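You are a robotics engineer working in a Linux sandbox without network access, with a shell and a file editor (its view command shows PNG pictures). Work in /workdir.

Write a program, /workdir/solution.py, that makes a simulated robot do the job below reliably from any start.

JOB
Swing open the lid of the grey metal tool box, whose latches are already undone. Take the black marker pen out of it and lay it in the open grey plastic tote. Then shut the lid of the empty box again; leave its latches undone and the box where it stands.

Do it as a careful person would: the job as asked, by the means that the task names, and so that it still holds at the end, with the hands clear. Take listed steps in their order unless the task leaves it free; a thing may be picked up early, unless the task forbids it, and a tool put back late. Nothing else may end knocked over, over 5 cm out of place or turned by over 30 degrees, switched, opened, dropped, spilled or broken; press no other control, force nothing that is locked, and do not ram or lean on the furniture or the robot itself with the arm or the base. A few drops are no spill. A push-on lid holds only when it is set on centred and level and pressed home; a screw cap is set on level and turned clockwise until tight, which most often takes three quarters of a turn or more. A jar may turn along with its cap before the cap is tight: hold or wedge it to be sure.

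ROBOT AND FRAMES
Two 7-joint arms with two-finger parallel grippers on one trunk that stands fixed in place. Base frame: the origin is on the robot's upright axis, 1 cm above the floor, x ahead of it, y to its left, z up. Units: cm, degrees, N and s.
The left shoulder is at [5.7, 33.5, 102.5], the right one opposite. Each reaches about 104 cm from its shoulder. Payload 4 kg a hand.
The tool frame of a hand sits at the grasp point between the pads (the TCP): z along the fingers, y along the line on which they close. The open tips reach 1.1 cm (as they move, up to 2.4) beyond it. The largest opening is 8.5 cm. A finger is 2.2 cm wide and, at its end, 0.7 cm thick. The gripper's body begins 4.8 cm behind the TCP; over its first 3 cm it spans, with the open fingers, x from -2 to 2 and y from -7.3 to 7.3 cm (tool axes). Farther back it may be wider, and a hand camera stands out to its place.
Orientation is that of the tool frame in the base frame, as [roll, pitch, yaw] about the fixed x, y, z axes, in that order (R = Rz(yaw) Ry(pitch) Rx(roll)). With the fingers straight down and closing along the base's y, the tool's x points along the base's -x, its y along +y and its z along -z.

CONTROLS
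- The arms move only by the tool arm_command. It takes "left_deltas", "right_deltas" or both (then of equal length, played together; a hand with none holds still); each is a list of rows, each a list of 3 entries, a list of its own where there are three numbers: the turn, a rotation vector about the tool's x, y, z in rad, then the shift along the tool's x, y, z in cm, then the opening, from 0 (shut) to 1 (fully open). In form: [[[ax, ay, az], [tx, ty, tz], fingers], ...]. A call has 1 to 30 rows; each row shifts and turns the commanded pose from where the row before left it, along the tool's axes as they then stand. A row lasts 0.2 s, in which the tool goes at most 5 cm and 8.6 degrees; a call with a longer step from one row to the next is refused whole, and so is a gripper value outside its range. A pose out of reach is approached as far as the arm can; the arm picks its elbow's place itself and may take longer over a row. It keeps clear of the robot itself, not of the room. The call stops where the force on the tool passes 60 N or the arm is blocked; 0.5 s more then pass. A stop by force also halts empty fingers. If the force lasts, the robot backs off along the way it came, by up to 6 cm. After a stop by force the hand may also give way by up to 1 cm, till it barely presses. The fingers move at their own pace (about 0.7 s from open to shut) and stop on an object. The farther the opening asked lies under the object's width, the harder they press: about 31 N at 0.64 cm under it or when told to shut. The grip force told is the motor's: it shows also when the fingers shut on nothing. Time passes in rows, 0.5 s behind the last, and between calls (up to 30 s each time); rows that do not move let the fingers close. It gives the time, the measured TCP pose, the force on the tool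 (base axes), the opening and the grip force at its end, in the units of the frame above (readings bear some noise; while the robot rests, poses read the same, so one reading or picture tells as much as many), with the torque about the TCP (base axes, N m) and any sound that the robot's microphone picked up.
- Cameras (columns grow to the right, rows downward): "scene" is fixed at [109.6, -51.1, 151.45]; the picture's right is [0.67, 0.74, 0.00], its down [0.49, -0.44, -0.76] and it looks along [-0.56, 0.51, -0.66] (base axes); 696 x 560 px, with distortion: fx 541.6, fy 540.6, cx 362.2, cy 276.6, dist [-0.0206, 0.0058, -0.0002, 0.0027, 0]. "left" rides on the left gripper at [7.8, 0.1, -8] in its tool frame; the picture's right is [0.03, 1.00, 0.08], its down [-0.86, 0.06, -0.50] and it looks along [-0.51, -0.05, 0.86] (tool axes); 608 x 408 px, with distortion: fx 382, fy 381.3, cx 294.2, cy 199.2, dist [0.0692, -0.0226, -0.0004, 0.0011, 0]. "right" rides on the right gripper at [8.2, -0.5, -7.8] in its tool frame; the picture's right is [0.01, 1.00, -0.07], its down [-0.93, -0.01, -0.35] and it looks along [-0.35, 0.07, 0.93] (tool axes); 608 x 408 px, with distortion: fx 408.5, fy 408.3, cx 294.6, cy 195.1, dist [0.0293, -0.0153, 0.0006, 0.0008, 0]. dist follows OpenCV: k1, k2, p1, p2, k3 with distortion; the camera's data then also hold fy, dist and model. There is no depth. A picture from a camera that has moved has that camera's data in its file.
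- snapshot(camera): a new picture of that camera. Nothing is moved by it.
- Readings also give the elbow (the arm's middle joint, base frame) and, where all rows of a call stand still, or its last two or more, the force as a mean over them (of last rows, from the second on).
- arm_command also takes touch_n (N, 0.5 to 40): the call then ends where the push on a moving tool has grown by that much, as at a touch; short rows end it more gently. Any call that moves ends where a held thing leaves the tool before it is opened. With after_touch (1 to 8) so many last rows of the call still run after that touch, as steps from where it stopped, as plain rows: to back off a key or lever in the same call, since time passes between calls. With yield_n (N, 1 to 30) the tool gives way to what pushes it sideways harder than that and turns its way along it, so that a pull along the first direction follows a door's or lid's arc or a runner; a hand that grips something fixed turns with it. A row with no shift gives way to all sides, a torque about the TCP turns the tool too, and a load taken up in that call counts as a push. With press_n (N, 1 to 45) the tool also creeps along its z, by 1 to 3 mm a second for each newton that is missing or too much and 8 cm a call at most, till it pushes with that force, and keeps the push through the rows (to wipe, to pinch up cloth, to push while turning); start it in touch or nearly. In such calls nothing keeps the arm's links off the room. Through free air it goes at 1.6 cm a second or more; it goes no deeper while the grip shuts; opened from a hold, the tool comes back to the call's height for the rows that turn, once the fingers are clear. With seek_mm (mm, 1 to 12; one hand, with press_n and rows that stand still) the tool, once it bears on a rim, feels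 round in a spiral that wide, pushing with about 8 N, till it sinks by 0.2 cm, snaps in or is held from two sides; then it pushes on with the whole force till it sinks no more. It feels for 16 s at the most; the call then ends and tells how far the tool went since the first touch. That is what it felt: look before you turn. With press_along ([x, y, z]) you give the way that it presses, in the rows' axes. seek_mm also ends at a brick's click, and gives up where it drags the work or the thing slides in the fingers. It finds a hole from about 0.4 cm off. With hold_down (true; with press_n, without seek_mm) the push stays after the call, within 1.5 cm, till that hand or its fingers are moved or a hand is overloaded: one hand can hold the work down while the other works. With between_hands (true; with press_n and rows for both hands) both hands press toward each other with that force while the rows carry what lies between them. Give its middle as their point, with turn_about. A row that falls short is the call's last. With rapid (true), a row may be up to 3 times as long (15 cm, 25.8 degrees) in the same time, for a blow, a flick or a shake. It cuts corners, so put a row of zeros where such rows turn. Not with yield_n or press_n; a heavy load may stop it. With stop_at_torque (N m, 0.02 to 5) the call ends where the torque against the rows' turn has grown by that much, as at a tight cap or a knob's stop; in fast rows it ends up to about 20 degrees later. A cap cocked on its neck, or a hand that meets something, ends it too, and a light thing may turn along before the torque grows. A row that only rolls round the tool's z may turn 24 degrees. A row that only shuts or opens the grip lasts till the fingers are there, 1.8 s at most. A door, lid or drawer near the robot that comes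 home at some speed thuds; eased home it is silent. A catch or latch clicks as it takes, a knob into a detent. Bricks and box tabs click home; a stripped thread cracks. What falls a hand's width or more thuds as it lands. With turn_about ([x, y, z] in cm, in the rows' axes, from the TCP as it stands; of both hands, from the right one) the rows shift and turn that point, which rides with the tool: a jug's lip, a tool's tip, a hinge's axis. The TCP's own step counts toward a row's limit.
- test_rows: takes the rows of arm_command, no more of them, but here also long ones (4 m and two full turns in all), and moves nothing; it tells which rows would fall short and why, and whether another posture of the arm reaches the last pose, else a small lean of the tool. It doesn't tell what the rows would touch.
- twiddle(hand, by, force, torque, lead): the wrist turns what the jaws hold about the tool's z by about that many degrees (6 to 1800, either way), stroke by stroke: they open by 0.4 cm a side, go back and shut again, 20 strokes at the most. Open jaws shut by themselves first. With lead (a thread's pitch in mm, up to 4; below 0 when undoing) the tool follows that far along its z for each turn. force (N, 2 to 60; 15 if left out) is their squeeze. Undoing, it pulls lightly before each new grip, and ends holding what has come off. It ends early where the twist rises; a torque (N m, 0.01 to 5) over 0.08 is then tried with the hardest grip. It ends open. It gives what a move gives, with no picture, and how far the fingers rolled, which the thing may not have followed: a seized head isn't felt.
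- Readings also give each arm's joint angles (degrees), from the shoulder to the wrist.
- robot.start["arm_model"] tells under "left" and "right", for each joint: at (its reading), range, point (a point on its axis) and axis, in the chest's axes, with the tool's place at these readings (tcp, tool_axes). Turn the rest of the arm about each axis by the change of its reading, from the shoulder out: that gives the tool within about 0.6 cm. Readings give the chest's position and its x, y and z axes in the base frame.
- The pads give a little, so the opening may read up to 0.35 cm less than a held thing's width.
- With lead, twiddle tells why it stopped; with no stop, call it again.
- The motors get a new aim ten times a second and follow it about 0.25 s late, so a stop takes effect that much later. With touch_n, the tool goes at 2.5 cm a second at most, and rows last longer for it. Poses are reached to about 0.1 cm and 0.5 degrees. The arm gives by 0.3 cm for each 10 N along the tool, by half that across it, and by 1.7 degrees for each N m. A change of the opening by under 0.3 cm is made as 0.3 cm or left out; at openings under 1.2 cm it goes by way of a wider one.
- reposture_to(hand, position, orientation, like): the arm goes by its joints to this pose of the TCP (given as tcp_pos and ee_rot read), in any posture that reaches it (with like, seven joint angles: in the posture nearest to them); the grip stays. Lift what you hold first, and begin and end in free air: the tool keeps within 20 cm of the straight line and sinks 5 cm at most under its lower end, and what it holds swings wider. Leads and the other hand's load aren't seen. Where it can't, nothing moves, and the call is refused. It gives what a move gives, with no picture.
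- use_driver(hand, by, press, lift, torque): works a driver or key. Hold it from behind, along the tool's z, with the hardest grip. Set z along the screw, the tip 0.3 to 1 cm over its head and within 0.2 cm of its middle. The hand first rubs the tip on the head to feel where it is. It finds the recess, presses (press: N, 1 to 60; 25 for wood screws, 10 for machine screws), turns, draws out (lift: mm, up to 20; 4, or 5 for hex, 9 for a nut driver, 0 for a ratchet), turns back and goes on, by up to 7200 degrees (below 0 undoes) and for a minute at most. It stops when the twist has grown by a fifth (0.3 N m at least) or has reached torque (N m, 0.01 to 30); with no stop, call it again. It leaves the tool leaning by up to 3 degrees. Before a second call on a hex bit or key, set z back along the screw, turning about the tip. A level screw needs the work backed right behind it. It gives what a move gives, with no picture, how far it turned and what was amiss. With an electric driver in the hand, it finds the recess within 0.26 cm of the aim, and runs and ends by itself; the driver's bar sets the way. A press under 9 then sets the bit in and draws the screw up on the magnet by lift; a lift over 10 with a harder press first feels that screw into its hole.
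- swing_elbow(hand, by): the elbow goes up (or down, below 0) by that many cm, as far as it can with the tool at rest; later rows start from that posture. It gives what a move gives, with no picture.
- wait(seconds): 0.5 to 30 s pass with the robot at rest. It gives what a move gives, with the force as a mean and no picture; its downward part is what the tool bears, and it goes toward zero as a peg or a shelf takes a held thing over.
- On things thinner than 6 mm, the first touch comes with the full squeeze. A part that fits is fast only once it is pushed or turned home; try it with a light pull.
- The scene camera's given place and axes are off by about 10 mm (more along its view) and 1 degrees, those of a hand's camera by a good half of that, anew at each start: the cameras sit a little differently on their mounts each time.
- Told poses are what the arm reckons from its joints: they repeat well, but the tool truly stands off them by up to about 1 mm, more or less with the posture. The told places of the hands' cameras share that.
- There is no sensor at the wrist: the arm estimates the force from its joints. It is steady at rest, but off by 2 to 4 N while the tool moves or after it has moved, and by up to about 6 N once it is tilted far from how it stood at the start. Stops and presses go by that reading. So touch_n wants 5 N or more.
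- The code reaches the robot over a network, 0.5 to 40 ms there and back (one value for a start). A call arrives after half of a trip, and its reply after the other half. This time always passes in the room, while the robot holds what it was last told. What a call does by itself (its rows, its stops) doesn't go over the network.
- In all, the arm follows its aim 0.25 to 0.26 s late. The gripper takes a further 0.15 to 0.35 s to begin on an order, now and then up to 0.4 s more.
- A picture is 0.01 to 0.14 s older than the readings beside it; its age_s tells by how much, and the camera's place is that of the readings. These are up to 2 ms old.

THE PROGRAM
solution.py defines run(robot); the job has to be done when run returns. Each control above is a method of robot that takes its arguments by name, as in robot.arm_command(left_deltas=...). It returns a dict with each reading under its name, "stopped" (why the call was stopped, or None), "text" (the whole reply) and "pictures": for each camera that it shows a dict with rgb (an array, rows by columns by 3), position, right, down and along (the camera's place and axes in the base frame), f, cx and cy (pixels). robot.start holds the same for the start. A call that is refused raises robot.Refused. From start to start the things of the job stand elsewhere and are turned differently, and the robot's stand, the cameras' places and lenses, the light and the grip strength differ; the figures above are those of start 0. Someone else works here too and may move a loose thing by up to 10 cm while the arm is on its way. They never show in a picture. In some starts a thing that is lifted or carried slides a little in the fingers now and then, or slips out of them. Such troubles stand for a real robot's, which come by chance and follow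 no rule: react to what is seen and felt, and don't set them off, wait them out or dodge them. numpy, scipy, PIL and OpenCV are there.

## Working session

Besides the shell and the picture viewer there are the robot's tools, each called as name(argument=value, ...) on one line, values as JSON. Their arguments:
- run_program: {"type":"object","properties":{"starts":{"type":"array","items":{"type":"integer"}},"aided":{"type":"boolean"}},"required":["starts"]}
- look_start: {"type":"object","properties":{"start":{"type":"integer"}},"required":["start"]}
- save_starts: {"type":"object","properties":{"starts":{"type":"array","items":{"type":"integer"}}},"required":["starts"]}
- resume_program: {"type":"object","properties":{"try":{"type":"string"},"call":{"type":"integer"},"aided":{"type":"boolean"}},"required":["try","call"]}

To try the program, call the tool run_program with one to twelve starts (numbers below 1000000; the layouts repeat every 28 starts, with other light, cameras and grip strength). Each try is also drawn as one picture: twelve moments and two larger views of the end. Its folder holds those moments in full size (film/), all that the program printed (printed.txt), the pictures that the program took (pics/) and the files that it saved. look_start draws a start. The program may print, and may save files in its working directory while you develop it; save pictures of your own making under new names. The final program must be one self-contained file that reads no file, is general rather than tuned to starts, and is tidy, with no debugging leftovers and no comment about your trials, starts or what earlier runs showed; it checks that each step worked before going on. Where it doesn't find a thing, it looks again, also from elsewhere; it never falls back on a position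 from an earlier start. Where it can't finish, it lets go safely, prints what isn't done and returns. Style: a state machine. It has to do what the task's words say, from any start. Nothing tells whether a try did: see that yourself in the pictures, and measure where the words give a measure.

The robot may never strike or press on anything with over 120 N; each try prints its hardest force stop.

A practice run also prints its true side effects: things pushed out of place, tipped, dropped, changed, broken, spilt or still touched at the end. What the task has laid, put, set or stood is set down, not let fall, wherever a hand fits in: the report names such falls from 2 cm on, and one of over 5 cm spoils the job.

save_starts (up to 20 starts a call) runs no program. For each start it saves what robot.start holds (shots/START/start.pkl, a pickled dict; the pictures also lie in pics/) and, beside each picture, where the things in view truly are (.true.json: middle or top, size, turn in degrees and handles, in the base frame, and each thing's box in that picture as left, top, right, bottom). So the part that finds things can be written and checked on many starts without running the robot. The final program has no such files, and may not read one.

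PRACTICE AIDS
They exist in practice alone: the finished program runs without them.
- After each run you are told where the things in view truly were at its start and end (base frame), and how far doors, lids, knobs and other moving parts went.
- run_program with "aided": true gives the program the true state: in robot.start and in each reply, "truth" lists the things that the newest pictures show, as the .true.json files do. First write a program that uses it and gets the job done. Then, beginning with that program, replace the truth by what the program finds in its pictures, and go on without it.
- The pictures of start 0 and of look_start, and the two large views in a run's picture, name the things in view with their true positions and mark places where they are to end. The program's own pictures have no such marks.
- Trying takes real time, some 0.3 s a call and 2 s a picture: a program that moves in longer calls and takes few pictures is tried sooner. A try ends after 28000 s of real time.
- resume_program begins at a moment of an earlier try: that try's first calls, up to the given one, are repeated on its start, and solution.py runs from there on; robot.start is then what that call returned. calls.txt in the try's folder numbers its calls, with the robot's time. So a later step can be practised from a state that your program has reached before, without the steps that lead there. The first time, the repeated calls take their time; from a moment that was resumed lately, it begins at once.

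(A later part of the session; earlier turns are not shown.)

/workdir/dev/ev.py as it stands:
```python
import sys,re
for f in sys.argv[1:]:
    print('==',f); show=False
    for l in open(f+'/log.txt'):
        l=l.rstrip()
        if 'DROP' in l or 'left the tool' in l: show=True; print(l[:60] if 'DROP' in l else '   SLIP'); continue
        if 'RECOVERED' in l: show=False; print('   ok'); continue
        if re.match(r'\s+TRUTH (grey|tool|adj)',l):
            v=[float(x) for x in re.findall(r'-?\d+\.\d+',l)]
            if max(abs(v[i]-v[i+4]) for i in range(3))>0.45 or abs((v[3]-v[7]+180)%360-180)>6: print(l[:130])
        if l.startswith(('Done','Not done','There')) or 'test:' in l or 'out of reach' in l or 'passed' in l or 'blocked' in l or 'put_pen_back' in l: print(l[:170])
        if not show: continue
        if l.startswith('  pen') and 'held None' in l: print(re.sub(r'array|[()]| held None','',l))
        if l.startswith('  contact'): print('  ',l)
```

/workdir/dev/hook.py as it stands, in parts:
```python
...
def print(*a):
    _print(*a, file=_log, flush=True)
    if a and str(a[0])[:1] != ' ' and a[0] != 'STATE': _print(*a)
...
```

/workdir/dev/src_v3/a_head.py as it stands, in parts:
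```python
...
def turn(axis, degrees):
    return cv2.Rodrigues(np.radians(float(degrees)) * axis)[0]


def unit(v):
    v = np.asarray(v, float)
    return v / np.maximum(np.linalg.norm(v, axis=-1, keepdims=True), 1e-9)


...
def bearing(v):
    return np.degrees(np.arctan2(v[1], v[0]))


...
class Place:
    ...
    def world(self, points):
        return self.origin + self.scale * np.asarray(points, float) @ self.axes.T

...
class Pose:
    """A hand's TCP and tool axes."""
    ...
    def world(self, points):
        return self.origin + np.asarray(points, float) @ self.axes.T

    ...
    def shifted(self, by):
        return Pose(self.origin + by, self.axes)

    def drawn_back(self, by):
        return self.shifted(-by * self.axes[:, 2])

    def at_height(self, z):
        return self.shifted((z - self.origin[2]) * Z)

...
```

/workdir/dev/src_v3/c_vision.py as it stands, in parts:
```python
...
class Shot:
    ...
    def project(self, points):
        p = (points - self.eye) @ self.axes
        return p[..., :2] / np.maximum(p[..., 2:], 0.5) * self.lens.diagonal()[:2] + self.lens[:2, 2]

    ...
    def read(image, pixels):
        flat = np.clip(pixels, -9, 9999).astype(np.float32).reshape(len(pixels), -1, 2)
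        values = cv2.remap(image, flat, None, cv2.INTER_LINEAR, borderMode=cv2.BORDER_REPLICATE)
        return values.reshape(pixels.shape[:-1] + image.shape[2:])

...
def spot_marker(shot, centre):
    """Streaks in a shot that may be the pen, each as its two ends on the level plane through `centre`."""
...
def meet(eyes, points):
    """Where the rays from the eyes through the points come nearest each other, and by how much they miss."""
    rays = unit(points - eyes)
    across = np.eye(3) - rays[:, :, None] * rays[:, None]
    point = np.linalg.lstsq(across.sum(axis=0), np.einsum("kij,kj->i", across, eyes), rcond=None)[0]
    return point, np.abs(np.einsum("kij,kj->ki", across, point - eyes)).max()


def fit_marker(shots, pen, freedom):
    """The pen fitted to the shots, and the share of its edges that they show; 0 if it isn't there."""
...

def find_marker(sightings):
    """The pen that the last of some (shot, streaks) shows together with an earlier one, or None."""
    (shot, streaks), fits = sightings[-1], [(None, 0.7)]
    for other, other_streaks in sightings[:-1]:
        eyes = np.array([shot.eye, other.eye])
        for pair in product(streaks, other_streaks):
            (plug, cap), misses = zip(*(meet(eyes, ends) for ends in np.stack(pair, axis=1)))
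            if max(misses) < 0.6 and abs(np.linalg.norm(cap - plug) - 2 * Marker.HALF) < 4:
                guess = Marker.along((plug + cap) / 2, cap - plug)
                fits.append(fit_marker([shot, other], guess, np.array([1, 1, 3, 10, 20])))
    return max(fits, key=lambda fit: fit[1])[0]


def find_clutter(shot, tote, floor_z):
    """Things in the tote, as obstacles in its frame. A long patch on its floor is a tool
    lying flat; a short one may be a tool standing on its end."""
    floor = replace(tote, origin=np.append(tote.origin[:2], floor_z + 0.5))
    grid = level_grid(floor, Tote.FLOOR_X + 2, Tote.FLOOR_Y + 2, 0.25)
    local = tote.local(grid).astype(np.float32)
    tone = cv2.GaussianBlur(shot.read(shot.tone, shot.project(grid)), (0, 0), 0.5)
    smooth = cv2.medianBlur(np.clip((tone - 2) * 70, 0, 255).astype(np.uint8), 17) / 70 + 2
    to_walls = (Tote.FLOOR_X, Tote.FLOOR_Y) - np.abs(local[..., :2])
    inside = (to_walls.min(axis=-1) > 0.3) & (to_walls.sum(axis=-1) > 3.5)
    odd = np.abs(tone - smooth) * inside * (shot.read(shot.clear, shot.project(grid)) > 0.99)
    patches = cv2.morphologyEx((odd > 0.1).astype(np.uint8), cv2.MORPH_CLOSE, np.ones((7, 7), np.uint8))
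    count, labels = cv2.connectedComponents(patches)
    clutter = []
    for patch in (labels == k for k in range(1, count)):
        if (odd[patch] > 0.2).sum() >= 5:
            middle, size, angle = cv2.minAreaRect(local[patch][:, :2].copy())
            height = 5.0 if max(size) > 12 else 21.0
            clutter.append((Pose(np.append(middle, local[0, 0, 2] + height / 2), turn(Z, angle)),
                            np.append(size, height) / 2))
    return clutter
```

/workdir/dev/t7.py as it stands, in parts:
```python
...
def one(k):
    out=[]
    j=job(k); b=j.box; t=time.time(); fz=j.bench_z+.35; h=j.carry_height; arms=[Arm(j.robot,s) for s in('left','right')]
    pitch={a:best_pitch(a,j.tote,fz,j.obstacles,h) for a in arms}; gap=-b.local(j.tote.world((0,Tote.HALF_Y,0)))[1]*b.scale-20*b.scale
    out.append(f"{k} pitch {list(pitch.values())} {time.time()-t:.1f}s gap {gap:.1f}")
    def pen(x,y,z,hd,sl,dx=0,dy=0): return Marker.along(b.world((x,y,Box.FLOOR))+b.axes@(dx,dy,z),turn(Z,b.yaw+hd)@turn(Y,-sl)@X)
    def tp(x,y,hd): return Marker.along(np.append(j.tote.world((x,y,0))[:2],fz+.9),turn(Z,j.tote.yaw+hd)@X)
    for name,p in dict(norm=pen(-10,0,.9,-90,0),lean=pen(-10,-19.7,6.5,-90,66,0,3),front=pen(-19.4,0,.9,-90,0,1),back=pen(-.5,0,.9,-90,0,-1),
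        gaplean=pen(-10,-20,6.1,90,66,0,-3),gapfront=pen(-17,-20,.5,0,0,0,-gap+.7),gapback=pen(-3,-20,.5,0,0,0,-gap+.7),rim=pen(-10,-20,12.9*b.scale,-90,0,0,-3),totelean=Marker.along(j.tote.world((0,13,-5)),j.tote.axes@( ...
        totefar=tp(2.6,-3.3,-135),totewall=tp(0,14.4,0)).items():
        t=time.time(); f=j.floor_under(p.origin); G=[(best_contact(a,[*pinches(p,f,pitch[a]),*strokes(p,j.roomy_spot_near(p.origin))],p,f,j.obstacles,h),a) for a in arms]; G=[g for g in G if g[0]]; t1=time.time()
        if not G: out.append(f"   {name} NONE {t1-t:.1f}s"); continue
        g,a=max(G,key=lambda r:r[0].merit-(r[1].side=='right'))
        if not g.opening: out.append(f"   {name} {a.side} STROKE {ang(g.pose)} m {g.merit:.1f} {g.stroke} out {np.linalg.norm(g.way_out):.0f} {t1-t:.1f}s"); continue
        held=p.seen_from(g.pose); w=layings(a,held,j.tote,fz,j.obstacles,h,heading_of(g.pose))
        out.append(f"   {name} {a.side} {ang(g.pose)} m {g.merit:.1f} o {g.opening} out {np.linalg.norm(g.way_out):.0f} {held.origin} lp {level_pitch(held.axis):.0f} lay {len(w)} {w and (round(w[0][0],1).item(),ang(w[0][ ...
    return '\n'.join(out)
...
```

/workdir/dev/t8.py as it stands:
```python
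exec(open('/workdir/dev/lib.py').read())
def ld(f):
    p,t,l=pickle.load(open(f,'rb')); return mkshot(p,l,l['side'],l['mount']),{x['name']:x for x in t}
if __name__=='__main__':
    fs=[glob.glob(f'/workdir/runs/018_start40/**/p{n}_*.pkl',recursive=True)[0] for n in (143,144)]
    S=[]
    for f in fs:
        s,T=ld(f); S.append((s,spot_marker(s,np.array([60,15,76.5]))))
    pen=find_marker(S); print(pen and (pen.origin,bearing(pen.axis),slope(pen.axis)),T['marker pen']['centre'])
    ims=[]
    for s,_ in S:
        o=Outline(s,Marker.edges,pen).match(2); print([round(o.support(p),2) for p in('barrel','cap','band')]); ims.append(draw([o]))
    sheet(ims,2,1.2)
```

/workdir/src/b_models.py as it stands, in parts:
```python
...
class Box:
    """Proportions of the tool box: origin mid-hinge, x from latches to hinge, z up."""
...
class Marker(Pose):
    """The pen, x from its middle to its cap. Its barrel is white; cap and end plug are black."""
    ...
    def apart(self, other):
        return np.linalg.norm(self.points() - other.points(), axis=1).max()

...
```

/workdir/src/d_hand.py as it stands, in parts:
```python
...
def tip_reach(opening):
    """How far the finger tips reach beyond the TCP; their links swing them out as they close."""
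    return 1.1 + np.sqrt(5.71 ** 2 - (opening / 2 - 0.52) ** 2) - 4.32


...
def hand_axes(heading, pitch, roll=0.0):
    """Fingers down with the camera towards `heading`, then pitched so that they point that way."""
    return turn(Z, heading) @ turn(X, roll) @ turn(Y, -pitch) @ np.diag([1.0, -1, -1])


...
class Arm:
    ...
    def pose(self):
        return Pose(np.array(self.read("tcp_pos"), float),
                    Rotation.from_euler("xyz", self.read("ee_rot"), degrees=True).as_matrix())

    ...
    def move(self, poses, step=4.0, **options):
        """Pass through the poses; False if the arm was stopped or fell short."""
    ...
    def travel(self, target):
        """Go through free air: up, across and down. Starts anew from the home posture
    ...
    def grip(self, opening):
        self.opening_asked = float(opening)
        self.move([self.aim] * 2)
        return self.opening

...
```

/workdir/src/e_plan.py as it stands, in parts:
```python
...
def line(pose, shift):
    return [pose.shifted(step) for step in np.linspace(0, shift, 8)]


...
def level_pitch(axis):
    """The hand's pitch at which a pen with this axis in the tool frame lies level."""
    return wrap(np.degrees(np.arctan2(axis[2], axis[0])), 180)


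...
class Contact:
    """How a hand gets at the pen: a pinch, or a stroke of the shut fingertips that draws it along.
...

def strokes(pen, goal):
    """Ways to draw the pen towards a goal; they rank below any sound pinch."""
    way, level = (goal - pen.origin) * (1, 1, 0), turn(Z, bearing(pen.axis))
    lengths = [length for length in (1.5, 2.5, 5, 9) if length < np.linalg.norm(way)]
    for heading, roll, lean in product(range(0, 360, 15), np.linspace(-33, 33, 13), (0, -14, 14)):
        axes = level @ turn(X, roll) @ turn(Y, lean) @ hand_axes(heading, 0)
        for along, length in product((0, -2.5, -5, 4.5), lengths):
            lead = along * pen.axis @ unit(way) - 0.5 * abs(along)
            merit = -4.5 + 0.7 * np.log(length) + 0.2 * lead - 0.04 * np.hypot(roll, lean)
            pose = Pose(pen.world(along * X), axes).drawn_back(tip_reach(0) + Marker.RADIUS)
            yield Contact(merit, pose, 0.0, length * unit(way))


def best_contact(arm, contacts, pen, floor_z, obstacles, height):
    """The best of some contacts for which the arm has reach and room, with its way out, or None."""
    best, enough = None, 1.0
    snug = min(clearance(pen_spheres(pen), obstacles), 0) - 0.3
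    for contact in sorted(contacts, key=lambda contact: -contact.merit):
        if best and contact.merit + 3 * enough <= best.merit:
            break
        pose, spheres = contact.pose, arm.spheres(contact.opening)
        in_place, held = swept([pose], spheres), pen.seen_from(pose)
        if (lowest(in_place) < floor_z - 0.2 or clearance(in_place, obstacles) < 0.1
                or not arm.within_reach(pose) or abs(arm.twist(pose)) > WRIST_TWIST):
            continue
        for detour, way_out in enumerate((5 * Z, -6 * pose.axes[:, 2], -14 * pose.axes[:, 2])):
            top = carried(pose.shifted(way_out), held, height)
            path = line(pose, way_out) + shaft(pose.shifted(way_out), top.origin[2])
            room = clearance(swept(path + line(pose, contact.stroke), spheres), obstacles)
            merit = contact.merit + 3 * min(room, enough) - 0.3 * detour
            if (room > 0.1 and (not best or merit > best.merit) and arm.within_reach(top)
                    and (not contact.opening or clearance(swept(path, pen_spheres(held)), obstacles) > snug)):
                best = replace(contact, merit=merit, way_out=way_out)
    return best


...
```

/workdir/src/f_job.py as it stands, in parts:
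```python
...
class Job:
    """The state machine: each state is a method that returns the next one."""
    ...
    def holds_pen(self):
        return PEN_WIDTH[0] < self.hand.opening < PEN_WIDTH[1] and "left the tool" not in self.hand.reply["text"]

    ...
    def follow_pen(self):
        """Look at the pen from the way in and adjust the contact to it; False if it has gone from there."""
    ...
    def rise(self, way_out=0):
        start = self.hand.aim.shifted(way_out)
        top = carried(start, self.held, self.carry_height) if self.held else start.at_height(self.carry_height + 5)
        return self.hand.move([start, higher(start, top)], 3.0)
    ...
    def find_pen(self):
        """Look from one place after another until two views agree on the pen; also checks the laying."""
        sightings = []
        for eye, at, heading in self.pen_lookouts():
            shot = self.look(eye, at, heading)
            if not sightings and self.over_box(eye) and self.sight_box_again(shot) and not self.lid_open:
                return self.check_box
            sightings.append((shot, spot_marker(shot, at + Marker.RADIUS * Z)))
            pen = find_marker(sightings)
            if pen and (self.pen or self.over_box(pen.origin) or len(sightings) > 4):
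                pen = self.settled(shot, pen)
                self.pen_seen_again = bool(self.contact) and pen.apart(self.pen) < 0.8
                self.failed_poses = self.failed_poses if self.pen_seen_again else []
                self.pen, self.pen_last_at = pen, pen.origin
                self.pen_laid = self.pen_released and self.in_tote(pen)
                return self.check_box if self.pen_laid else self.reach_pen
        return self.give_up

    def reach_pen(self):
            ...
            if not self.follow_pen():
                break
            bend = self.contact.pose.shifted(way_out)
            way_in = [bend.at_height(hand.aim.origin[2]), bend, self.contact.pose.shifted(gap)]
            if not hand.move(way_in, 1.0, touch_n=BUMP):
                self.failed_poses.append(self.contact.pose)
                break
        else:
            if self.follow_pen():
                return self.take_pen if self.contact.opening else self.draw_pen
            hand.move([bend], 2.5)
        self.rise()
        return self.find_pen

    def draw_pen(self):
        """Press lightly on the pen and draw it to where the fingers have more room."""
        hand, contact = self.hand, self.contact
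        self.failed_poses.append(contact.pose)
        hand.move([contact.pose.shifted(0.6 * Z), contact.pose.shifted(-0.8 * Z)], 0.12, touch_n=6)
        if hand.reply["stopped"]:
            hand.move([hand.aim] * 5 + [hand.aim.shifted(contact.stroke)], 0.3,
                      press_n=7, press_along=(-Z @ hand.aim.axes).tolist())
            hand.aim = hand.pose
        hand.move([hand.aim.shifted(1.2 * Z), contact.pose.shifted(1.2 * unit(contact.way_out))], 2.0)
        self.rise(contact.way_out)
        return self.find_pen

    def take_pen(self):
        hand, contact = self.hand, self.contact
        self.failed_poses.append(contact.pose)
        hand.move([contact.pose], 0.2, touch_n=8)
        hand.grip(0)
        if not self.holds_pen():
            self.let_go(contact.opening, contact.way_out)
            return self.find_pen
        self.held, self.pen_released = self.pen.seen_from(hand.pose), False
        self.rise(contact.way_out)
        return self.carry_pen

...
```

View /workdir/dev/v.png

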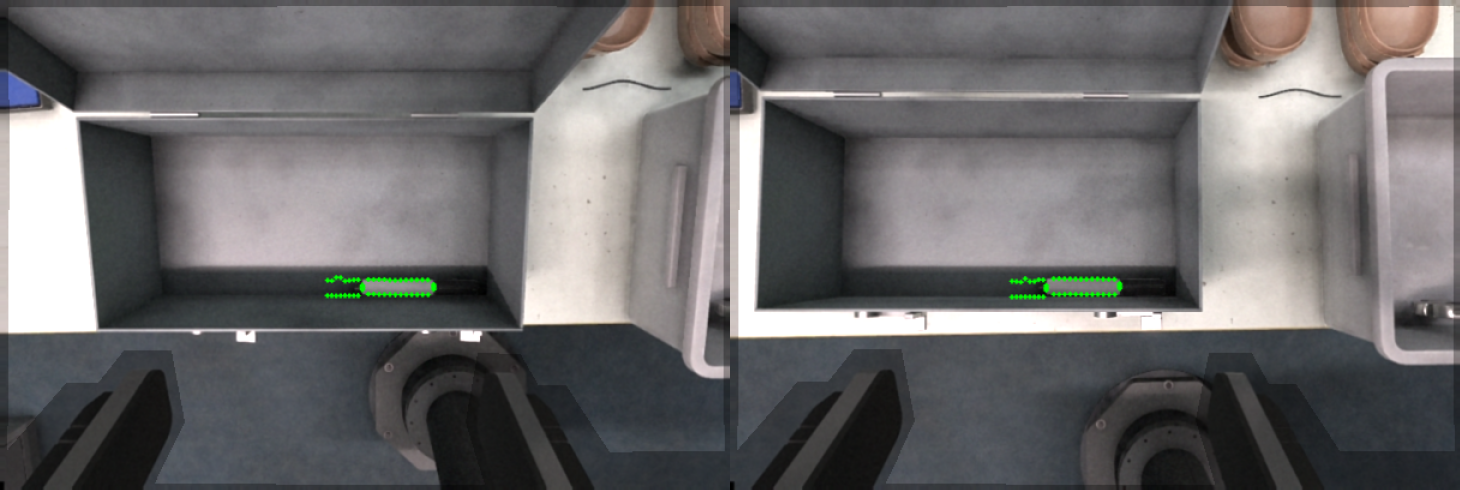

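```bash
cd /workdir && python3 - <<'EOF'
def sub(path, old, new):
    s=open(path).read(); assert s.count(old)==1,(path,old,s.count(old)); open(path,'w').write(s.replace(old,new))
s=open('src/c_vision.py').read()
a=s.index('def find_marker('); b=s.index('def find_clutter(')
s=s[:a]+'''def cap_contrast(shot, pen):
    """How much darker than its barrel a shot shows the pen's cap."""
    barrel, cap = (pen.world(list(product(x + np.linspace(-1.5, 1.5, 7), (-0.4, 0, 0.4), [0]))) for x in (-2, 4.7))
    return np.median(shot.read(shot.tone, shot.project(barrel)) - shot.read(shot.tone, shot.project(cap)))


def find_marker(sightings):
    """The pen that the last of some (shot, streaks) shows together with an earlier one, or None."""
    (shot, streaks), fits = sightings[-1], [(None, 0)]
    for other, other_streaks in sightings[:-1]:
        eyes = np.array([shot.eye, other.eye])
        for pair in product(streaks, other_streaks):
            (plug, cap), misses = zip(*(meet(eyes, ends) for ends in np.stack(pair, axis=1)))
            if max(misses) < 0.6 and abs(np.linalg.norm(cap - plug) - 2 * Marker.HALF) < 4:
                guess = Marker.along((plug + cap) / 2, cap - plug)
                pen, support = fit_marker([shot, other], guess, np.array([1, 1, 3, 10, 20]))
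                if support > 0.7:
                    fits.append((pen, support + 0.1 * (cap_contrast(shot, pen) + cap_contrast(other, pen))))
    return max(fits, key=lambda fit: fit[1])[0]


'''+s[b:]
open('src/c_vision.py','w').write(s)

s=open('src/e_plan.py').read()
a=s.index('def strokes('); b=s.index('def best_contact(')
s=s[:a]+'''def strokes(pen, goal):
    """Ways to slide the pen lengthwise or to roll it sideways towards a goal; they rank below a sound pinch.
    A rolling pen lags behind the fingertips, so these go the farther the more behind it they start."""
    level = turn(Z, bearing(pen.axis))
    ahead, aside, _ = (goal - pen.origin) @ level
    slides = [(0.7 * np.log(length) + 0.2 * np.sign(ahead) * along, along * X, np.sign(ahead) * length * X)
              for along, length in product((0, -2.5, -5, 4.5), (1.5, 2.5, 5, 9)) if length < abs(ahead)]
    rolls = [(np.interp(behind, (0, 1, 2.2), (-2.5, 0.7, 1.2)), along * X - np.sign(aside) * behind * Y,
              np.sign(aside) * (1.6 + 2 * behind) * Y)
             for along, behind in product((0, -2.5, 3.3), (-0.4, 0, 0.5, 1, 1.5, 2.2)) if behind + 0.8 < abs(aside)]
    for heading, roll, lean in product(range(0, 360, 15), np.linspace(-33, 33, 13), (0, -14, 14)):
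        axes = level @ turn(X, roll) @ turn(Y, lean) @ hand_axes(heading, 0)
        on_top = Pose(pen.origin + Marker.RADIUS * Z, axes).drawn_back(tip_reach(0))
        for gain, start, stroke in slides + rolls:
            merit = gain - 4.5 - 0.1 * abs(start[0]) - 0.04 * np.hypot(roll, lean)
            yield Contact(merit, on_top.shifted(pen.axes @ start), 0.0, level @ stroke)


'''+s[b:]
open('src/e_plan.py','w').write(s)
sub('src/f_job.py','hand.move([contact.pose.shifted(0.6 * Z), contact.pose.shifted(-0.8 * Z)], 0.12, touch_n=6)','hand.move([contact.pose.shifted(0.8 * Z), contact.pose.shifted(-2.2 * Z)], 0.15, touch_n=6)')
EOF
cat > dev/t9.py <<'EOF'
exec(open('/workdir/dev/t8.py').read().split("if __name__")[0])
import re
def cases():
    for d in sorted(glob.glob('/workdir/runs/01[5-8]_start*')):
        shots=[];st=''
        for l in open(d+'/log.txt'):
            if l.startswith('STATE'): shots=[]; st=l.split()[1]
            elif l.startswith('    shot'): shots.append(int(l.split()[1]))
            elif l.startswith('  pen') and st=='find_pen': yield d,shots
def one(c):
    d,ns=c; S=[]
    for n in ns:
        f=glob.glob(f'{d}/**/p{n:02d}_*.pkl',recursive=True)
        if not f: return None
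        s,T=ld(f[0]); z=T['grey tote']['foot_top_z'][0]+1.2; ray=s.axes[:,2]; S.append((s,spot_marker(s,s.eye+ray*(z-s.eye[2])/ray[2])))
    pen=find_marker(S); t=T.get('marker pen')
    if pen is None: return d,ns,None
    return d,ns,np.linalg.norm(pen.origin-t['centre'])
if __name__=='__main__':
    from multiprocessing import Pool
    cv2.setNumThreads(1)
    R=[r for r in Pool(2).map(one,list(cases())) if r]
    print(len(R),np.percentile([r[2] for r in R if r[2] is not None],[50,90,99]))
    for r in R:
        if r[2] is None or r[2]>0.6 or len(r[1])>3: print(r)
EOF
python3 dev/t8.py; time python3 dev/t9.py
```

```text
(array([54.52, 13.75, 76.49]), np.float64(-96.59696757998205), np.float64(-4.149188144643997)) [54.6, 13.7, 76.7]
[np.float64(1.0), np.float64(0.94), np.float64(1.0)]
[np.float64(1.0), np.float64(1.0), np.float64(1.0)]
212 [0.19 0.33 1.13]
('/workdir/runs/015_start40', [90, 91, 92], np.float64(3.0091386400096773))
('/workdir/runs/015_start40', [125, 126], np.float64(0.6687590812218509))
('/workdir/runs/015_start41', [29, 30, 31, 32, 33, 34, 35, 36, 37, 38, 39], None)
('/workdir/runs/015_start43', [27, 28, 29, 30, 31, 32, 33, 34, 35, 36, 37], None)
('/workdir/runs/017_start13', [21, 22], np.float64(2.299386149395224))
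('/workdir/runs/018_start40', [56, 57], None)
('/workdir/runs/018_start40', [151, 152, 153, 154, 155], np.float64(0.6760992094709152))
('/workdir/runs/018_start40', [158, 159, 160, 161], np.float64(1.1487145726951378))
('/workdir/runs/018_start40', [165, 166, 167], np.float64(0.818921312293042))
('/workdir/runs/018_start41', [42, 43, 44, 45], np.float64(0.15983922870637712))
('/workdir/runs/018_start44', [20, 21], None)
('/workdir/runs/018_start47', [42, 43, 44, 45, 46], np.float64(0.16742398597469973))
('/workdir/runs/018_start48', [76, 77], None)
real	3m0.733s
user	5m55.160s
sys	0m0.693s
```

```bash
cd /workdir && sed -i 's/back=pen(-.5,0,.9,-90,0,-1),/back=pen(-.5,0,.9,-90,0,-1),front2=pen(-19.4,0,.9,-90,0,2),back2=pen(-.5,0,.9,-90,0,-2.2),corner=pen(-.5,-12,.9,-90,0,-1),/' dev/t7.py && time python3 dev/t7.py 12 19
```

```text
12 pitch [28, 0] 3.6s gap 14.6
   norm left [-94, 28, 0] m 6.0 o 4.4 out 5 [ 0.   -0.    2.16] lp 28 lay 13 (2.3, [-64, 28, 0]) 0.5s 0.3s
   lean left [86, -30, 0] m 5.2 o 4.4 out 5 [-0.   -0.    1.48] lp 36 lay 14 (1.6, [-64, 36, 0]) 2.0s 0.4s
   front left STROKE [-4, -16, 0] m -6.9 [ 0.8  -0.06  0.  ] out 5 8.7s
   back left STROKE [-76, 8, -32] m -6.7 [-0.8   0.06  0.  ] out 5 8.9s
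   front2 left STROKE [-31, -7, 20] m -4.9 [ 0.8  -0.06  0.  ] out 5 8.1s
   back2 left STROKE [-76, 8, -32] m -4.1 [-3.59  0.26  0.  ] out 5 7.6s
   corner left STROKE [-76, 8, -32] m -4.6 [0.11 1.5  0.  ] out 5 8.7s
   gaplean left [-94, 0, 0] m 4.4 o 4.4 out 5 [0.   0.   1.48] lp 66 lay 13 (-0.7, [-79, 40, 0]) 1.0s 1.0s
   gapfront left [-4, 30, 7] m -0.3 o 3.2 out 6 [ 4.94 -0.    5.36] lp 30 lay 31 (1.5, [-79, 30, 0]) 2.5s 1.5s
   gapback left STROKE [-94, 22, 0] m -2.2 [-8.98  0.64  0.  ] out 6 10.4s
   rim left [-94, 28, 0] m 6.3 o 4.4 out 5 [-0.    0.    1.48] lp 28 lay 13 (2.3, [-64, 28, 0]) 0.7s 0.3s
   totelean right [-94, -40, 0] m 4.5 o 4.4 out 5 [-0.    0.    1.48] lp 26 lay 13 (3.2, [-124, 26, 0]) 2.0s 0.2s
   totefar right [-139, 0, 0] m 6.0 o 4.4 out 5 [0.   0.   1.68] lp 0 lay 14 (3.1, [-139, 0, 0]) 3.2s 0.3s
   totewall right STROKE [-94, -11, 0] m -5.7 [-0.06 -0.8   0.  ] out 5 9.3s
19 pitch [22, 0] 1.8s gap 5.0
   norm left [-90, 22, 0] m 6.3 o 4.4 out 5 [0.   0.   2.06] lp 22 lay 13 (3.1, [-89, 22, -5]) 0.6s 0.1s
   lean left [90, -40, 0] m 5.1 o 4.4 out 5 [-0.   -0.    1.48] lp 26 lay 26 (2.2, [-89, 26, 0]) 2.1s 0.3s
   front left STROKE [0, -16, 0] m -6.9 [0.8 0.  0. ] out 5 8.6s
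   back left STROKE [-72, 8, -32] m -6.8 [-0.8 -0.   0. ] out 5 9.0s
   front2 left STROKE [-27, -7, 20] m -4.9 [0.8 0.  0. ] out 5 8.1s
   back2 left STROKE [-72, 8, -32] m -4.2 [-3.6 -0.   0. ] out 5 7.5s
   corner left STROKE [-72, 8, -32] m -4.7 [-0.   1.5  0. ] out 5 8.9s
   gaplean left [-90, 10, 0] m 1.7 o 4.4 out 6 [ 0.   -0.    1.48] lp 76 lay 22 (-1.8, [-89, 40, 0]) 7.4s 1.1s
   gapfront right [180, -20, 0] m 2.7 o 4.4 out 6 [-5.36  0.    3.96] lp -20 lay 76 (1.4, [121, -20, -5]) 1.4s 1.5s
   gapback NONE 10.4s
   rim left [-90, 22, 0] m 5.5 o 4.4 out 5 [0.   0.   1.48] lp 22 lay 13 (3.1, [-89, 22, -5]) 0.7s 0.1s
   totelean right [-89, -50, 0] m 4.6 o 4.4 out 5 [ 0.   -0.    1.48] lp 16 lay 13 (3.3, [-89, 16, 0]) 1.0s 0.2s
   totefar right [-134, -10, 0] m 5.3 o 4.4 out 5 [0.   0.   1.86] lp -10 lay 24 (3.1, [-119, -10, 0]) 1.2s 0.5s
   totewall left STROKE [-92, -11, -14] m -6.1 [ 0.01 -0.8   0.  ] out 5 9.4s
real	1m22.232s
user	2m42.204s
sys	0m0.206s
```

```bash
cd /workdir && python3 - <<'EOF'
def sub(path, old, new):
    s=open(path).read(); assert s.count(old)==1,(path,old,s.count(old)); open(path,'w').write(s.replace(old,new))
sub('src/e_plan.py','(1.6 + 2 * behind)','(2.3 + 1.8 * behind)')
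sub('src/f_job.py','''                self.pen_seen_again = bool(self.contact) and pen.apart(self.pen) < 0.8
                self.failed_poses = self.failed_poses if self.pen_seen_again else []
''','''                moved = pen.apart(self.pen) if self.contact else np.inf
                self.pen_seen_again, self.failed_poses = moved < 0.8, self.failed_poses if moved < 0.35 else []
''')
EOF
cat > dev/wall.py <<'EOF'


# ---- dev: put the pen down beside a wall of the box, to practise taking it from there
_carry = Job.carry_pen; _spots = [(Box.FRONT + 1.6, 0), (-2.0, 4), (Box.FRONT + 1.6, -11), (-2.0, -11)]
MAX_VISITS = 25
def carry_pen(self):
    hand = self.hand
    if not _spots or not self.holds_pen(): return _carry(self)
    x, y = _spots.pop(0); print('   DROP at', x, y)
    p = Pose(np.zeros(3), hand_axes(self.box.yaw + (-90 if hand is self.left else 90), level_pitch(self.held.axis)))
    p = p.shifted(self.box.world((x, y, -1)) - p.world(self.held.origin))
    hand.travel(p.shifted(5 * Z)); hand.move([p], 1, touch_n=10); hand.grip(3.2)
    return self.lost_pen
Job.carry_pen = carry_pen
EOF
./build.sh hook wall; grep -n -A3 'shot 21\b' runs/017_start13/log.txt | cut -c1-140; grep -n -A2 'shot 22\b' runs/017_start13/log.txt | cut -c1-140;  grep -A2 'shot 92\b' runs/015_start40/log.txt | cut -c1-140
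```

```text
1495 solution.py
114:    shot 21 left
115-    arm l 154.5 [52.22, 27.19, 111.56] F [0.9, 0.5, -0.5] w 8.47 q [12, -1, 5, 103, 0, 46, -3] 105.0 
116-        off [-0.07  0.19  0.03] [-0.19  0.21  0.11]
117-    shot 22 left
117:    shot 22 left
118-  pen (array([54.36, 19.18, 76.22]), -101, 0) held None true [54.4, 19.2, 76.4] -101.0
119-STATE reach_pen
    shot 92 left
  pen (array([63.04, 10.04, 79.25]), 81, -63) held None true [62.8, 8.8, 82.0] 83.0
STATE reach_pen
```

run_program(starts=[40,47,50], aided=true)

```text
start 40: the program ran to its end; ended at 1328 s after 650 calls; force stops 0; side effects: none; picture: runs/019_start40/film.png
truly, at the start (base frame, cm): tool box lid middle [63.0, 23.3, 90.0], turned to -0.0 degrees (shut 0.0, open 105.0); grey tote middle [58.6, -27.3, 81.1], turned 86.0 degrees; adjustable spanner middle [49.4, -21.4, 85.6], turned 36.0 degrees; right tool box latch middle [52.6, 11.2, 84.3], turned to 80.0 degrees (shut 0.0, open 80.0); black rubber string middle [74.4, -10.4, 75.5]
truly, at the end (base frame, cm): tool box lid middle [63.7, 23.2, 90.0], turned to -0.0 degrees (shut 0.0, open 105.0); marker pen middle [61.9, -23.6, 76.6], turned -50.0 degrees; grey tote middle [58.6, -27.3, 81.1], turned 86.0 degrees; left tool box latch middle [54.6, 32.0, 84.3], turned to 80.0 degrees (shut 0.0, open 80.0); right tool box latch middle [53.5, 11.0, 84.3], turned to 80.0 degrees (shut 0.0, open 80.0); tool box middle [64.0, 23.1, 81.2], turned 177.0 degrees; adjustable spanner middle [49.4, -21.4, 85.6], turned 36.0 degrees
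truly, parts that move: tool box lid turns from 0 (shut) to 105 (open) degrees: -0 at the start, -0 to 105 on the way, -0 at the end; right tool box latch turns from 0 (shut) to 80 (open) degrees: 80 at the start, 80 to 80 on the way, 80 at the end; left tool box latch turns from 0 (shut) to 80 (open) degrees: 80 at the start, 80 to 80 on the way, 80 at the end; bench scale tare button slides from 0 (shut) to 2 (open) mm: -0 at the start, -0 to -0 on the way, -0 at the end; motor switch turns from 8 (shut) to -8 (open) degrees: 8 at the start, 8 to 8 on the way, 8 at the end; lamp switch turns from 8 (shut) to -8 (open) degrees: -8 at the start, -8 to -8 on the way, -8 at the end; reset key slides from 0 (shut) to 3 (open) mm: -0 at the start, -0 to -0 on the way, -0 at the end
The pen has slipped out of the fingers.
The pen has slipped out of the fingers.
The pen has slipped out of the fingers.
The pen has slipped out of the fingers.
Done: the pen is in the tote, the lid is shut.

start 47: the program ran to its end; ended at 497 s after 283 calls; force stops 0; side effects: none; picture: runs/019_start47/film.png
truly, at the start (base frame, cm): tool box lid middle [63.5, 23.3, 91.4], turned to -0.0 degrees (shut 0.0, open 105.0); grey tote middle [65.1, -18.5, 82.3], turned -89.0 degrees; right tool box latch middle [53.6, 10.2, 85.6], turned to 80.0 degrees (shut 0.0, open 80.0); left tool box latch middle [53.6, 31.8, 85.6], turned to 80.0 degrees (shut 0.0, open 80.0); adjustable spanner middle [74.4, -23.5, 86.6], turned -137.0 degrees
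truly, at the end (base frame, cm): tool box lid middle [63.1, 23.1, 91.4], turned to -0.0 degrees (shut 0.0, open 105.0); marker pen middle [65.4, -16.7, 77.6], turned 105.0 degrees; grey tote middle [65.1, -18.5, 82.3], turned -89.0 degrees; left tool box latch middle [53.2, 31.6, 85.6], turned to 80.0 degrees (shut 0.0, open 80.0); right tool box latch middle [53.3, 9.9, 85.6], turned to 80.0 degrees (shut 0.0, open 80.0); tool box middle [63.3, 23.1, 82.4], turned -180.0 degrees
truly, parts that move: tool box lid turns from 0 (shut) to 105 (open) degrees: -0 at the start, -0 to 105 on the way, -0 at the end; right tool box latch turns from 0 (shut) to 80 (open) degrees: 80 at the start, 80 to 80 on the way, 80 at the end; left tool box latch turns from 0 (shut) to 80 (open) degrees: 80 at the start, 80 to 80 on the way, 80 at the end; bench scale tare button slides from 0 (shut) to 2 (open) mm: -0 at the start, -0 to -0 on the way, -0 at the end; motor switch turns from 8 (shut) to -8 (open) degrees: 8 at the start, 8 to 8 on the way, 8 at the end; lamp switch turns from 8 (shut) to -8 (open) degrees: -8 at the start, -8 to -8 on the way, -8 at the end; reset key slides from 0 (shut) to 3 (open) mm: -0 at the start, -0 to -0 on the way, -0 at the end
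The pen has slipped out of the fingers.
The pen has slipped out of the fingers.
The pen has slipped out of the fingers.
The pen has slipped out of the fingers.
Done: the pen is in the tote, the lid is shut.

start 50: the program ran to its end; ended at 1123 s after 587 calls; force stops 0; side effects: none; picture: runs/019_start50/film.png
truly, at the start (base frame, cm): tool box lid middle [60.4, 26.6, 90.8], turned to -0.0 degrees (shut 0.0, open 105.0); grey tote middle [64.7, -18.1, 81.6], turned -87.0 degrees; left tool box latch middle [49.4, 34.0, 84.8], turned to 80.0 degrees (shut 0.0, open 80.0); right tool box latch middle [52.0, 12.1, 84.8], turned to 80.0 degrees (shut 0.0, open 80.0); tool box middle [60.6, 26.6, 81.5], turned -173.0 degrees
truly, at the end (base frame, cm): tool box lid middle [60.9, 26.7, 90.8], turned to -0.0 degrees (shut 0.0, open 105.0); marker pen middle [64.4, -14.1, 76.7], turned 169.0 degrees; grey tote middle [64.7, -18.1, 81.6], turned -86.0 degrees; left tool box latch middle [49.9, 34.2, 84.8], turned to 80.0 degrees (shut 0.0, open 80.0); right tool box latch middle [52.5, 12.3, 84.8], turned to 80.0 degrees (shut 0.0, open 80.0); tool box middle [61.1, 26.7, 81.5], turned -173.0 degrees
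truly, parts that move: tool box lid turns from 0 (shut) to 105 (open) degrees: -0 at the start, -0 to 105 on the way, -0 at the end; left tool box latch turns from 0 (shut) to 80 (open) degrees: 80 at the start, 80 to 80 on the way, 80 at the end; right tool box latch turns from 0 (shut) to 80 (open) degrees: 80 at the start, 80 to 80 on the way, 80 at the end; bench scale tare button slides from 0 (shut) to 2 (open) mm: -0 at the start, -0 to -0 on the way, -0 at the end; motor switch turns from 8 (shut) to -8 (open) degrees: 8 at the start, 8 to 8 on the way, 8 at the end; lamp switch turns from 8 (shut) to -8 (open) degrees: -8 at the start, -8 to -8 on the way, -8 at the end; reset key slides from 0 (shut) to 3 (open) mm: -0 at the start, -0 to -0 on the way, -0 at the end
The pen has slipped out of the fingers.
The pen has slipped out of the fingers.
The pen has slipped out of the fingers.
The pen has slipped out of the fingers.
The pen has slipped out of the fingers.
Done: the pen is in the tote, the lid is shut.
```

```bash
cd /workdir && python3 dev/ev.py runs/019_start* | cut -c1-130
```

```text
== runs/019_start40
   DROP at -18.119999999999997 0
  pen [56.05, 22.87, 76.53], -94, 0 true [56.2, 22.8, 76.7] -95.0
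     contact left -5.4 [-151, 26, 0] 0.0 along -0.1 [ 1.58 -0.11  0.  ] [0. 0. 5.] again False
  pen [56.02, 22.89, 76.52], -95, 0 true [56.2, 22.8, 76.7] -95.0
     contact left -5.4 [-152, 26, 0] 0.0 along -0.1 [ 1.57 -0.13  0.  ] [0. 0. 5.] again True
  pen [56.83, 22.79, 76.52], -93, 0 true [57.0, 22.8, 76.5] -94.0
     contact left -3.9 [-157, 19, 11] 0.0 along 0.0 [ 4.09 -0.22  0.  ] [0. 0. 5.] again False
  pen [56.87, 22.83, 76.53], -94, 0 true [57.0, 22.8, 76.5] -94.0
     contact left -3.8 [-157, 19, 11] 0.0 along 0.0 [ 4.09 -0.27  0.  ] [0. 0. 5.] again True
  pen [55.46, 22.91, 76.55], -95, 0 true [55.5, 22.9, 76.7] -95.0
     contact left -7.0 [-33, -19, 11] 0.0 along 0.0 [ 1.57 -0.14  0.  ] [0. 0. 5.] again False
  pen [56.28, 22.84, 76.53], -94, 0 true [56.4, 22.8, 76.6] -94.0
     contact left -5.0 [-151, 26, 0] 0.0 along -0.1 [ 1.58 -0.11  0.  ] [0. 0. 5.] again False
  pen [57.05, 22.81, 76.54], -93, 0 true [57.2, 22.8, 76.5] -94.0
     contact left -3.6 [-155, 19, 11] 0.0 along 0.0 [ 4.09 -0.25  0.  ] [0. 0. 5.] again False
  pen [57.03, 22.75, 76.54], -93, 0 true [57.2, 22.8, 76.5] -94.0
     contact left -3.2 [-158, 19, 11] 0.0 along -0.0 [ 4.09 -0.23  0.  ] [0. 0. 5.] again True
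  pen [59.19, 22.72, 76.55], -91, 0 true [59.1, 22.7, 76.6] -91.0
     contact left 1.7 [-92, 0, 22] 2.6 along 0.0 (0, 0, 0) [0. 0. 5.] again False
   DROP at -2.0 4
  pen [68.57, 26.75, 76.55], -98, 0 true [68.4, 26.8, 76.7] -98.0
     contact left 1.7 [-98, 0, -22] 2.6 along 0.0 (0, 0, 0) [0. 0. 5.] again False
   DROP at -18.119999999999997 -11
  pen [55.16, 13.58, 76.56], -96, 0 true [55.1, 13.6, 76.7] -95.0
     contact left -6.4 [-172, 16, 4] 0.0 along -2.5 [ 1.57 -0.17  0.  ] [0. 0. 5.] again False
  pen [55.18, 13.58, 76.56], -96, 0 true [55.1, 13.6, 76.7] -95.0
     contact left -6.3 [-171, 16, 4] 0.0 along 0.0 [ 1.57 -0.16  0.  ] [0. 0. 5.] again True
  pen [55.98, 13.49, 76.56], -95, 0 true [56.0, 13.5, 76.7] -95.0
     contact left -4.9 [-171, 21, 6] 0.0 along 0.0 [ 1.57 -0.13  0.  ] [0. 0. 5.] again False
  pen [56.05, 13.91, 78.52], -94, 28 true [56.0, 13.5, 76.7] -95.0
     contact left -4.2 [-3, -6, 0] 0.0 along 0.7 [ 1.58 -0.12  0.  ] [0. 0. 5.] again False
  pen [55.97, 13.52, 76.53], -95, 0 true [56.0, 13.5, 76.7] -95.0
     contact left -4.9 [-171, 21, 6] 0.0 along 0.0 [ 1.57 -0.13  0.  ] [0. 0. 5.] again False
  pen [55.94, 13.5 , 76.53], -95, 0 true [56.0, 13.5, 76.7] -95.0
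     contact left -4.9 [-171, 21, 6] 0.0 along 0.0 [ 1.57 -0.14  0.  ] [0. 0. 5.] again True
  pen [56.75, 13.49, 76.53], -96, 0 true [57.0, 13.4, 76.7] -94.0
     contact left -2.8 [-171, 16, 4] 0.0 along 0.0 [ 4.08 -0.42  0.  ] [0. 0. 5.] again True
  pen [57.35, 13.36, 76.53], -94, 0 true [57.5, 13.4, 76.6] -94.0
     contact left -0.6 [-94, 18, 22] 2.6 along 0.4 (0, 0, 0) [0. 0. 5.] again True
   DROP at -2.0 -11
  pen [70.62, 12.77, 76.53], -92, 0 true [70.7, 12.8, 76.6] -92.0
     contact left -5.9 [106, -8, 32] 0.0 along 0.0 [-1.58  0.05  0.  ] [0. 0. 5.] again False
  pen [70.6 , 12.76, 76.53], -92, 0 true [70.7, 12.8, 76.6] -92.0
     contact left -5.6 [106, -8, 32] 0.0 along 0.0 [-1.58  0.04  0.  ] [0. 0. 5.] again True
  pen [69.78, 12.8 , 76.52], -92, 0 true [69.8, 12.8, 76.7] -93.0
     contact left -4.1 [70, 8, 32] 0.0 along 0.0 [-4.1   0.14  0.  ] [0. 0. 5.] again False
  pen [69.8 , 12.77, 76.53], -92, 0 true [69.8, 12.8, 76.7] -93.0
     contact left -4.1 [70, 8, 32] 0.0 along 0.0 [-4.1   0.14  0.  ] [0. 0. 5.] again True
  pen [67.55, 12.87, 76.53], -93, 0 true [67.4, 12.9, 76.6] -93.0
     contact left 1.3 [-94, 20, -22] 2.6 along 0.3 (0, 0, 0) [0. 0. 5.] again False
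  pen [ 61.96, -23.5 ,  76.47], -51, 0 true [61.9, -23.6, 76.6] -50.0
Done: the pen is in the tote, the lid is shut.
== runs/019_start47
   DROP at -18.119999999999997 0
  pen [56.34, 23.23, 77.5 ], -90, 0 true [56.2, 23.3, 77.6] -90.0
     contact left -4.9 [-153, 19, 11] 0.0 along 0.0 [3.2 0.  0. ] [0. 0. 5.] again False
  pen [56.35, 23.23, 77.52], -90, 0 true [56.2, 23.3, 77.6] -90.0
     contact left -4.9 [-153, 19, 11] 0.0 along 0.0 [ 3.2  -0.01  0.  ] [0. 0. 5.] again True
  pen [57.97, 23.23, 77.53], -89, 0 true [58.0, 23.3, 77.7] -90.0
     contact left 1.2 [-90, 0, 22] 2.6 along 0.0 (0, 0, 0) [0. 0. 5.] again False
   DROP at -2.0 4
  pen [68.36, 27.19, 77.53], -91, 0 true [68.2, 27.3, 77.5] -91.0
     contact left 1.7 [-92, 0, -22] 2.6 along 0.0 (0, 0, 0) [0. 0. 5.] again False
   DROP at -18.119999999999997 -11
  pen [56.95, 12.57, 77.53], -90, 0 true [56.9, 12.6, 77.7] -89.0
     contact left -2.1 [-165, 21, 6] 0.0 along 0.0 [4.1  0.02 0.  ] [0. 0. 5.] again False
  pen [56.99, 12.64, 77.52], -89, 0 true [56.9, 12.6, 77.7] -89.0
     contact left -1.6 [91, 0, -22] 2.6 along 0.0 (0, 0, 0) [0. 0. 5.] again True
   DROP at -2.0 -11
  pen [68.06, 12.76, 77.52], 90, 0 true [67.9, 12.8, 77.5] 90.0
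     contact left 1.3 [-89, 20, -22] 2.6 along -0.3 (0, 0, 0) [0. 0. 5.] again False
  pen [ 65.59, -16.7 ,  77.45], 105, 0 true [65.4, -16.7, 77.6] 105.0
Done: the pen is in the tote, the lid is shut.
== runs/019_start50
   DROP at -18.119999999999997 0
  pen [52.42, 29.94, 76.67], 100, 0 true [53.3, 25.8, 76.6] -80.0
     contact left -5.7 [9, -16, 0] 0.0 along -2.5 [1.55 0.29 0.  ] [0. 0. 5.] again False
  pen [52.51, 25.67, 76.68], -83, 0 true [52.7, 25.6, 76.7] -83.0
     contact left -7.0 [8, -16, 0] 0.0 along -0.0 [1.57 0.2  0.  ] [0. 0. 5.] again False
  pen [52.66, 29.93, 76.68], 100, 0 true [53.5, 25.7, 76.6] -83.0
     contact left -5.1 [-21, -14, 8] 0.0 along -2.5 [1.55 0.29 0.  ] [0. 0. 5.] again False
  pen [54.13, 25.9 , 76.68], -82, 0 true [54.3, 25.9, 76.7] -81.0
     contact left -4.5 [-138, 26, 0] 0.0 along -0.1 [4.06 0.58 0.  ] [0. 0. 5.] again False
  pen [54.19, 26.06, 76.68], -81, 0 true [54.3, 25.9, 76.7] -81.0
     contact left -4.5 [-138, 26, 0] 0.0 along -0.1 [4.05 0.61 0.  ] [0. 0. 5.] again True
  pen [56.2 , 26.29, 76.69], -80, 0 true [56.1, 26.2, 76.7] -80.0
     contact left 2.1 [-80, 0, 22] 2.6 along 0.0 (0, 0, 0) [0. 0. 5.] again False
   DROP at -2.0 4
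  pen [67.99, 31.6 , 76.68], -82, 0 true [67.9, 31.5, 76.7] -82.0
     contact left -5.2 [-158, -16, -4] 0.0 along 0.0 [-1.57 -0.21  0.  ] [0. 0. 5.] again False
  pen [67.16, 31.46, 76.69], -82, 0 true [67.1, 31.4, 76.6] -82.0
     contact left -3.6 [-65, -3, -35] 0.0 along 0.1 [-4.06 -0.54  0.  ] [0. 0. 5.] again False
  pen [65.17, 31.23, 76.71], -84, 0 true [65.3, 31.1, 76.6] -85.0
     contact left 2.1 [-84, 0, -22] 2.6 along 0.0 (0, 0, 0) [0. 0. 5.] again False
   DROP at -18.119999999999997 -11
  pen [53.64, 15.35, 76.73], -84, 0 true [53.7, 15.3, 76.7] -83.0
     contact left -7.2 [8, -17, 0] 0.0 along 0.0 [1.57 0.17 0.  ] [0. 0. 5.] again False
  pen [54.42, 15.41, 76.75], -83, 0 true [54.5, 15.3, 76.6] -83.0
     contact left -5.0 [-8, -16, 4] 0.0 along 0.0 [1.57 0.19 0.  ] [0. 0. 5.] again False
  pen [53.68, 15.31, 76.76], -85, 0 true [53.8, 15.2, 76.7] -84.0
     contact left -7.1 [7, -17, 0] 0.0 along 0.0 [1.57 0.15 0.  ] [0. 0. 5.] again True
  pen [61.84, 17.8 , 76.78], -49, 0 true [61.7, 17.6, 76.8] -49.0
     contact left 6.4 [-49, 16, 0] 4.4 along 0.0 (0, 0, 0) [0. 0. 5.] again False
   DROP at -2.0 -11
  pen [69.8 , 17.15, 76.78], -83, 0 true [69.7, 17.1, 76.8] -84.0
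     contact left -5.7 [115, -8, 32] 0.0 along 0.0 [-1.57 -0.19  0.  ] [0. 0. 5.] again False
  pen [69.66, 17.25, 79.08], -84, 22 true [69.7, 17.1, 76.8] -84.0
     contact left -5.3 [80, 8, 31] 0.0 along 0.5 [-1.57 -0.17  0.  ] [0. 0. 5.] again False
  pen [69.75, 17.17, 76.75], -83, 0 true [69.7, 17.1, 76.8] -84.0
     contact left -5.6 [115, -8, 32] 0.0 along 0.0 [-1.57 -0.18  0.  ] [0. 0. 5.] again False
  pen [69.73, 17.19, 76.71], -84, 0 true [69.7, 17.1, 76.8] -84.0
     contact left -5.3 [79, 8, 32] 0.0 along 0.0 [-1.57 -0.17  0.  ] [0. 0. 5.] again True
  pen [69.13, 17.08, 76.71], -84, 0 true [69.0, 17.0, 76.6] -84.0
     contact left -4.4 [78, 8, 32] 0.0 along 0.0 [-4.08 -0.45  0.  ] [0. 0. 5.] again True
  pen [68.62, 17.07, 76.69], -83, 0 true [68.5, 16.9, 76.6] -84.0
     contact left -3.8 [-40, 29, -10] 0.0 along -0.1 [-4.07 -0.51  0.  ] [0. 0. 5.] again True
  pen [66.78, 16.89, 76.69], -86, 0 true [66.9, 16.8, 76.6] -86.0
     contact left 1.2 [93, 0, 22] 2.6 along 0.0 (0, 0, 0) [0. 0. 5.] again False
  pen [ 63.21, -11.39,  76.61], -177, 0 true [63.2, -11.7, 76.7] -177.0
     contact left 6.2 [3, 16, 0] 4.4 along -0.0 (0, 0, 0) [0. 0. 5.] again False
  pen [ 64.5 , -13.8 ,  76.62], 169, 0 true [64.4, -14.1, 76.7] 169.0
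Done: the pen is in the tote, the lid is shut.
```

```bash
cd /workdir && python3 - <<'EOF'
def sub(path, old, new):
    s=open(path).read(); assert s.count(old)==1,(path,old,s.count(old)); open(path,'w').write(s.replace(old,new))
sub('src/e_plan.py','(2.3 + 1.8 * behind)','(2.1 + 1.5 * behind)')
s=open('src/f_job.py').read()
a=s.index('    def draw_pen('); b=s.index('    def take_pen(')
s=s[:a]+'''    def draw_pen(self):
        """Draw the pen to where the fingers have more room: pressing lightly on it, or pushing it from behind."""
        hand, contact = self.hand, self.contact
        self.failed_poses.append(contact.pose)
        hand.move([contact.pose.shifted(0.8 * Z), contact.pose.shifted(-2.2 * Z)], 0.15, touch_n=6)
        touch = hand.aim
        if touch.origin[2] > contact.pose.origin[2] - Marker.RADIUS:
            hand.move([touch] * 5 + [touch.shifted(contact.stroke)], 0.3,
                      press_n=7, press_along=(-Z @ touch.axes).tolist())
            hand.aim = hand.pose
        else:
            hand.move(line(touch.shifted(0.25 * Z), contact.stroke), 0.5, touch_n=8)
        hand.move([hand.aim.at_height(contact.pose.origin[2] + 1.5), contact.pose.shifted(1.5 * unit(contact.way_out))])
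        self.rise(contact.way_out)
        return self.find_pen

'''+s[b:]
open('src/f_job.py','w').write(s)
sub('src/f_job.py','''            if self.follow_pen():
                return self.take_pen if self.contact.opening else self.draw_pen
''','''            if not self.contact.opening:
                return self.draw_pen
            if self.follow_pen():
                return self.take_pen
''')
EOF
./build.sh hook;  awk 'length>120{print FILENAME": "FNR": "length}' src/*.py
```

```text
1486 solution.py
```

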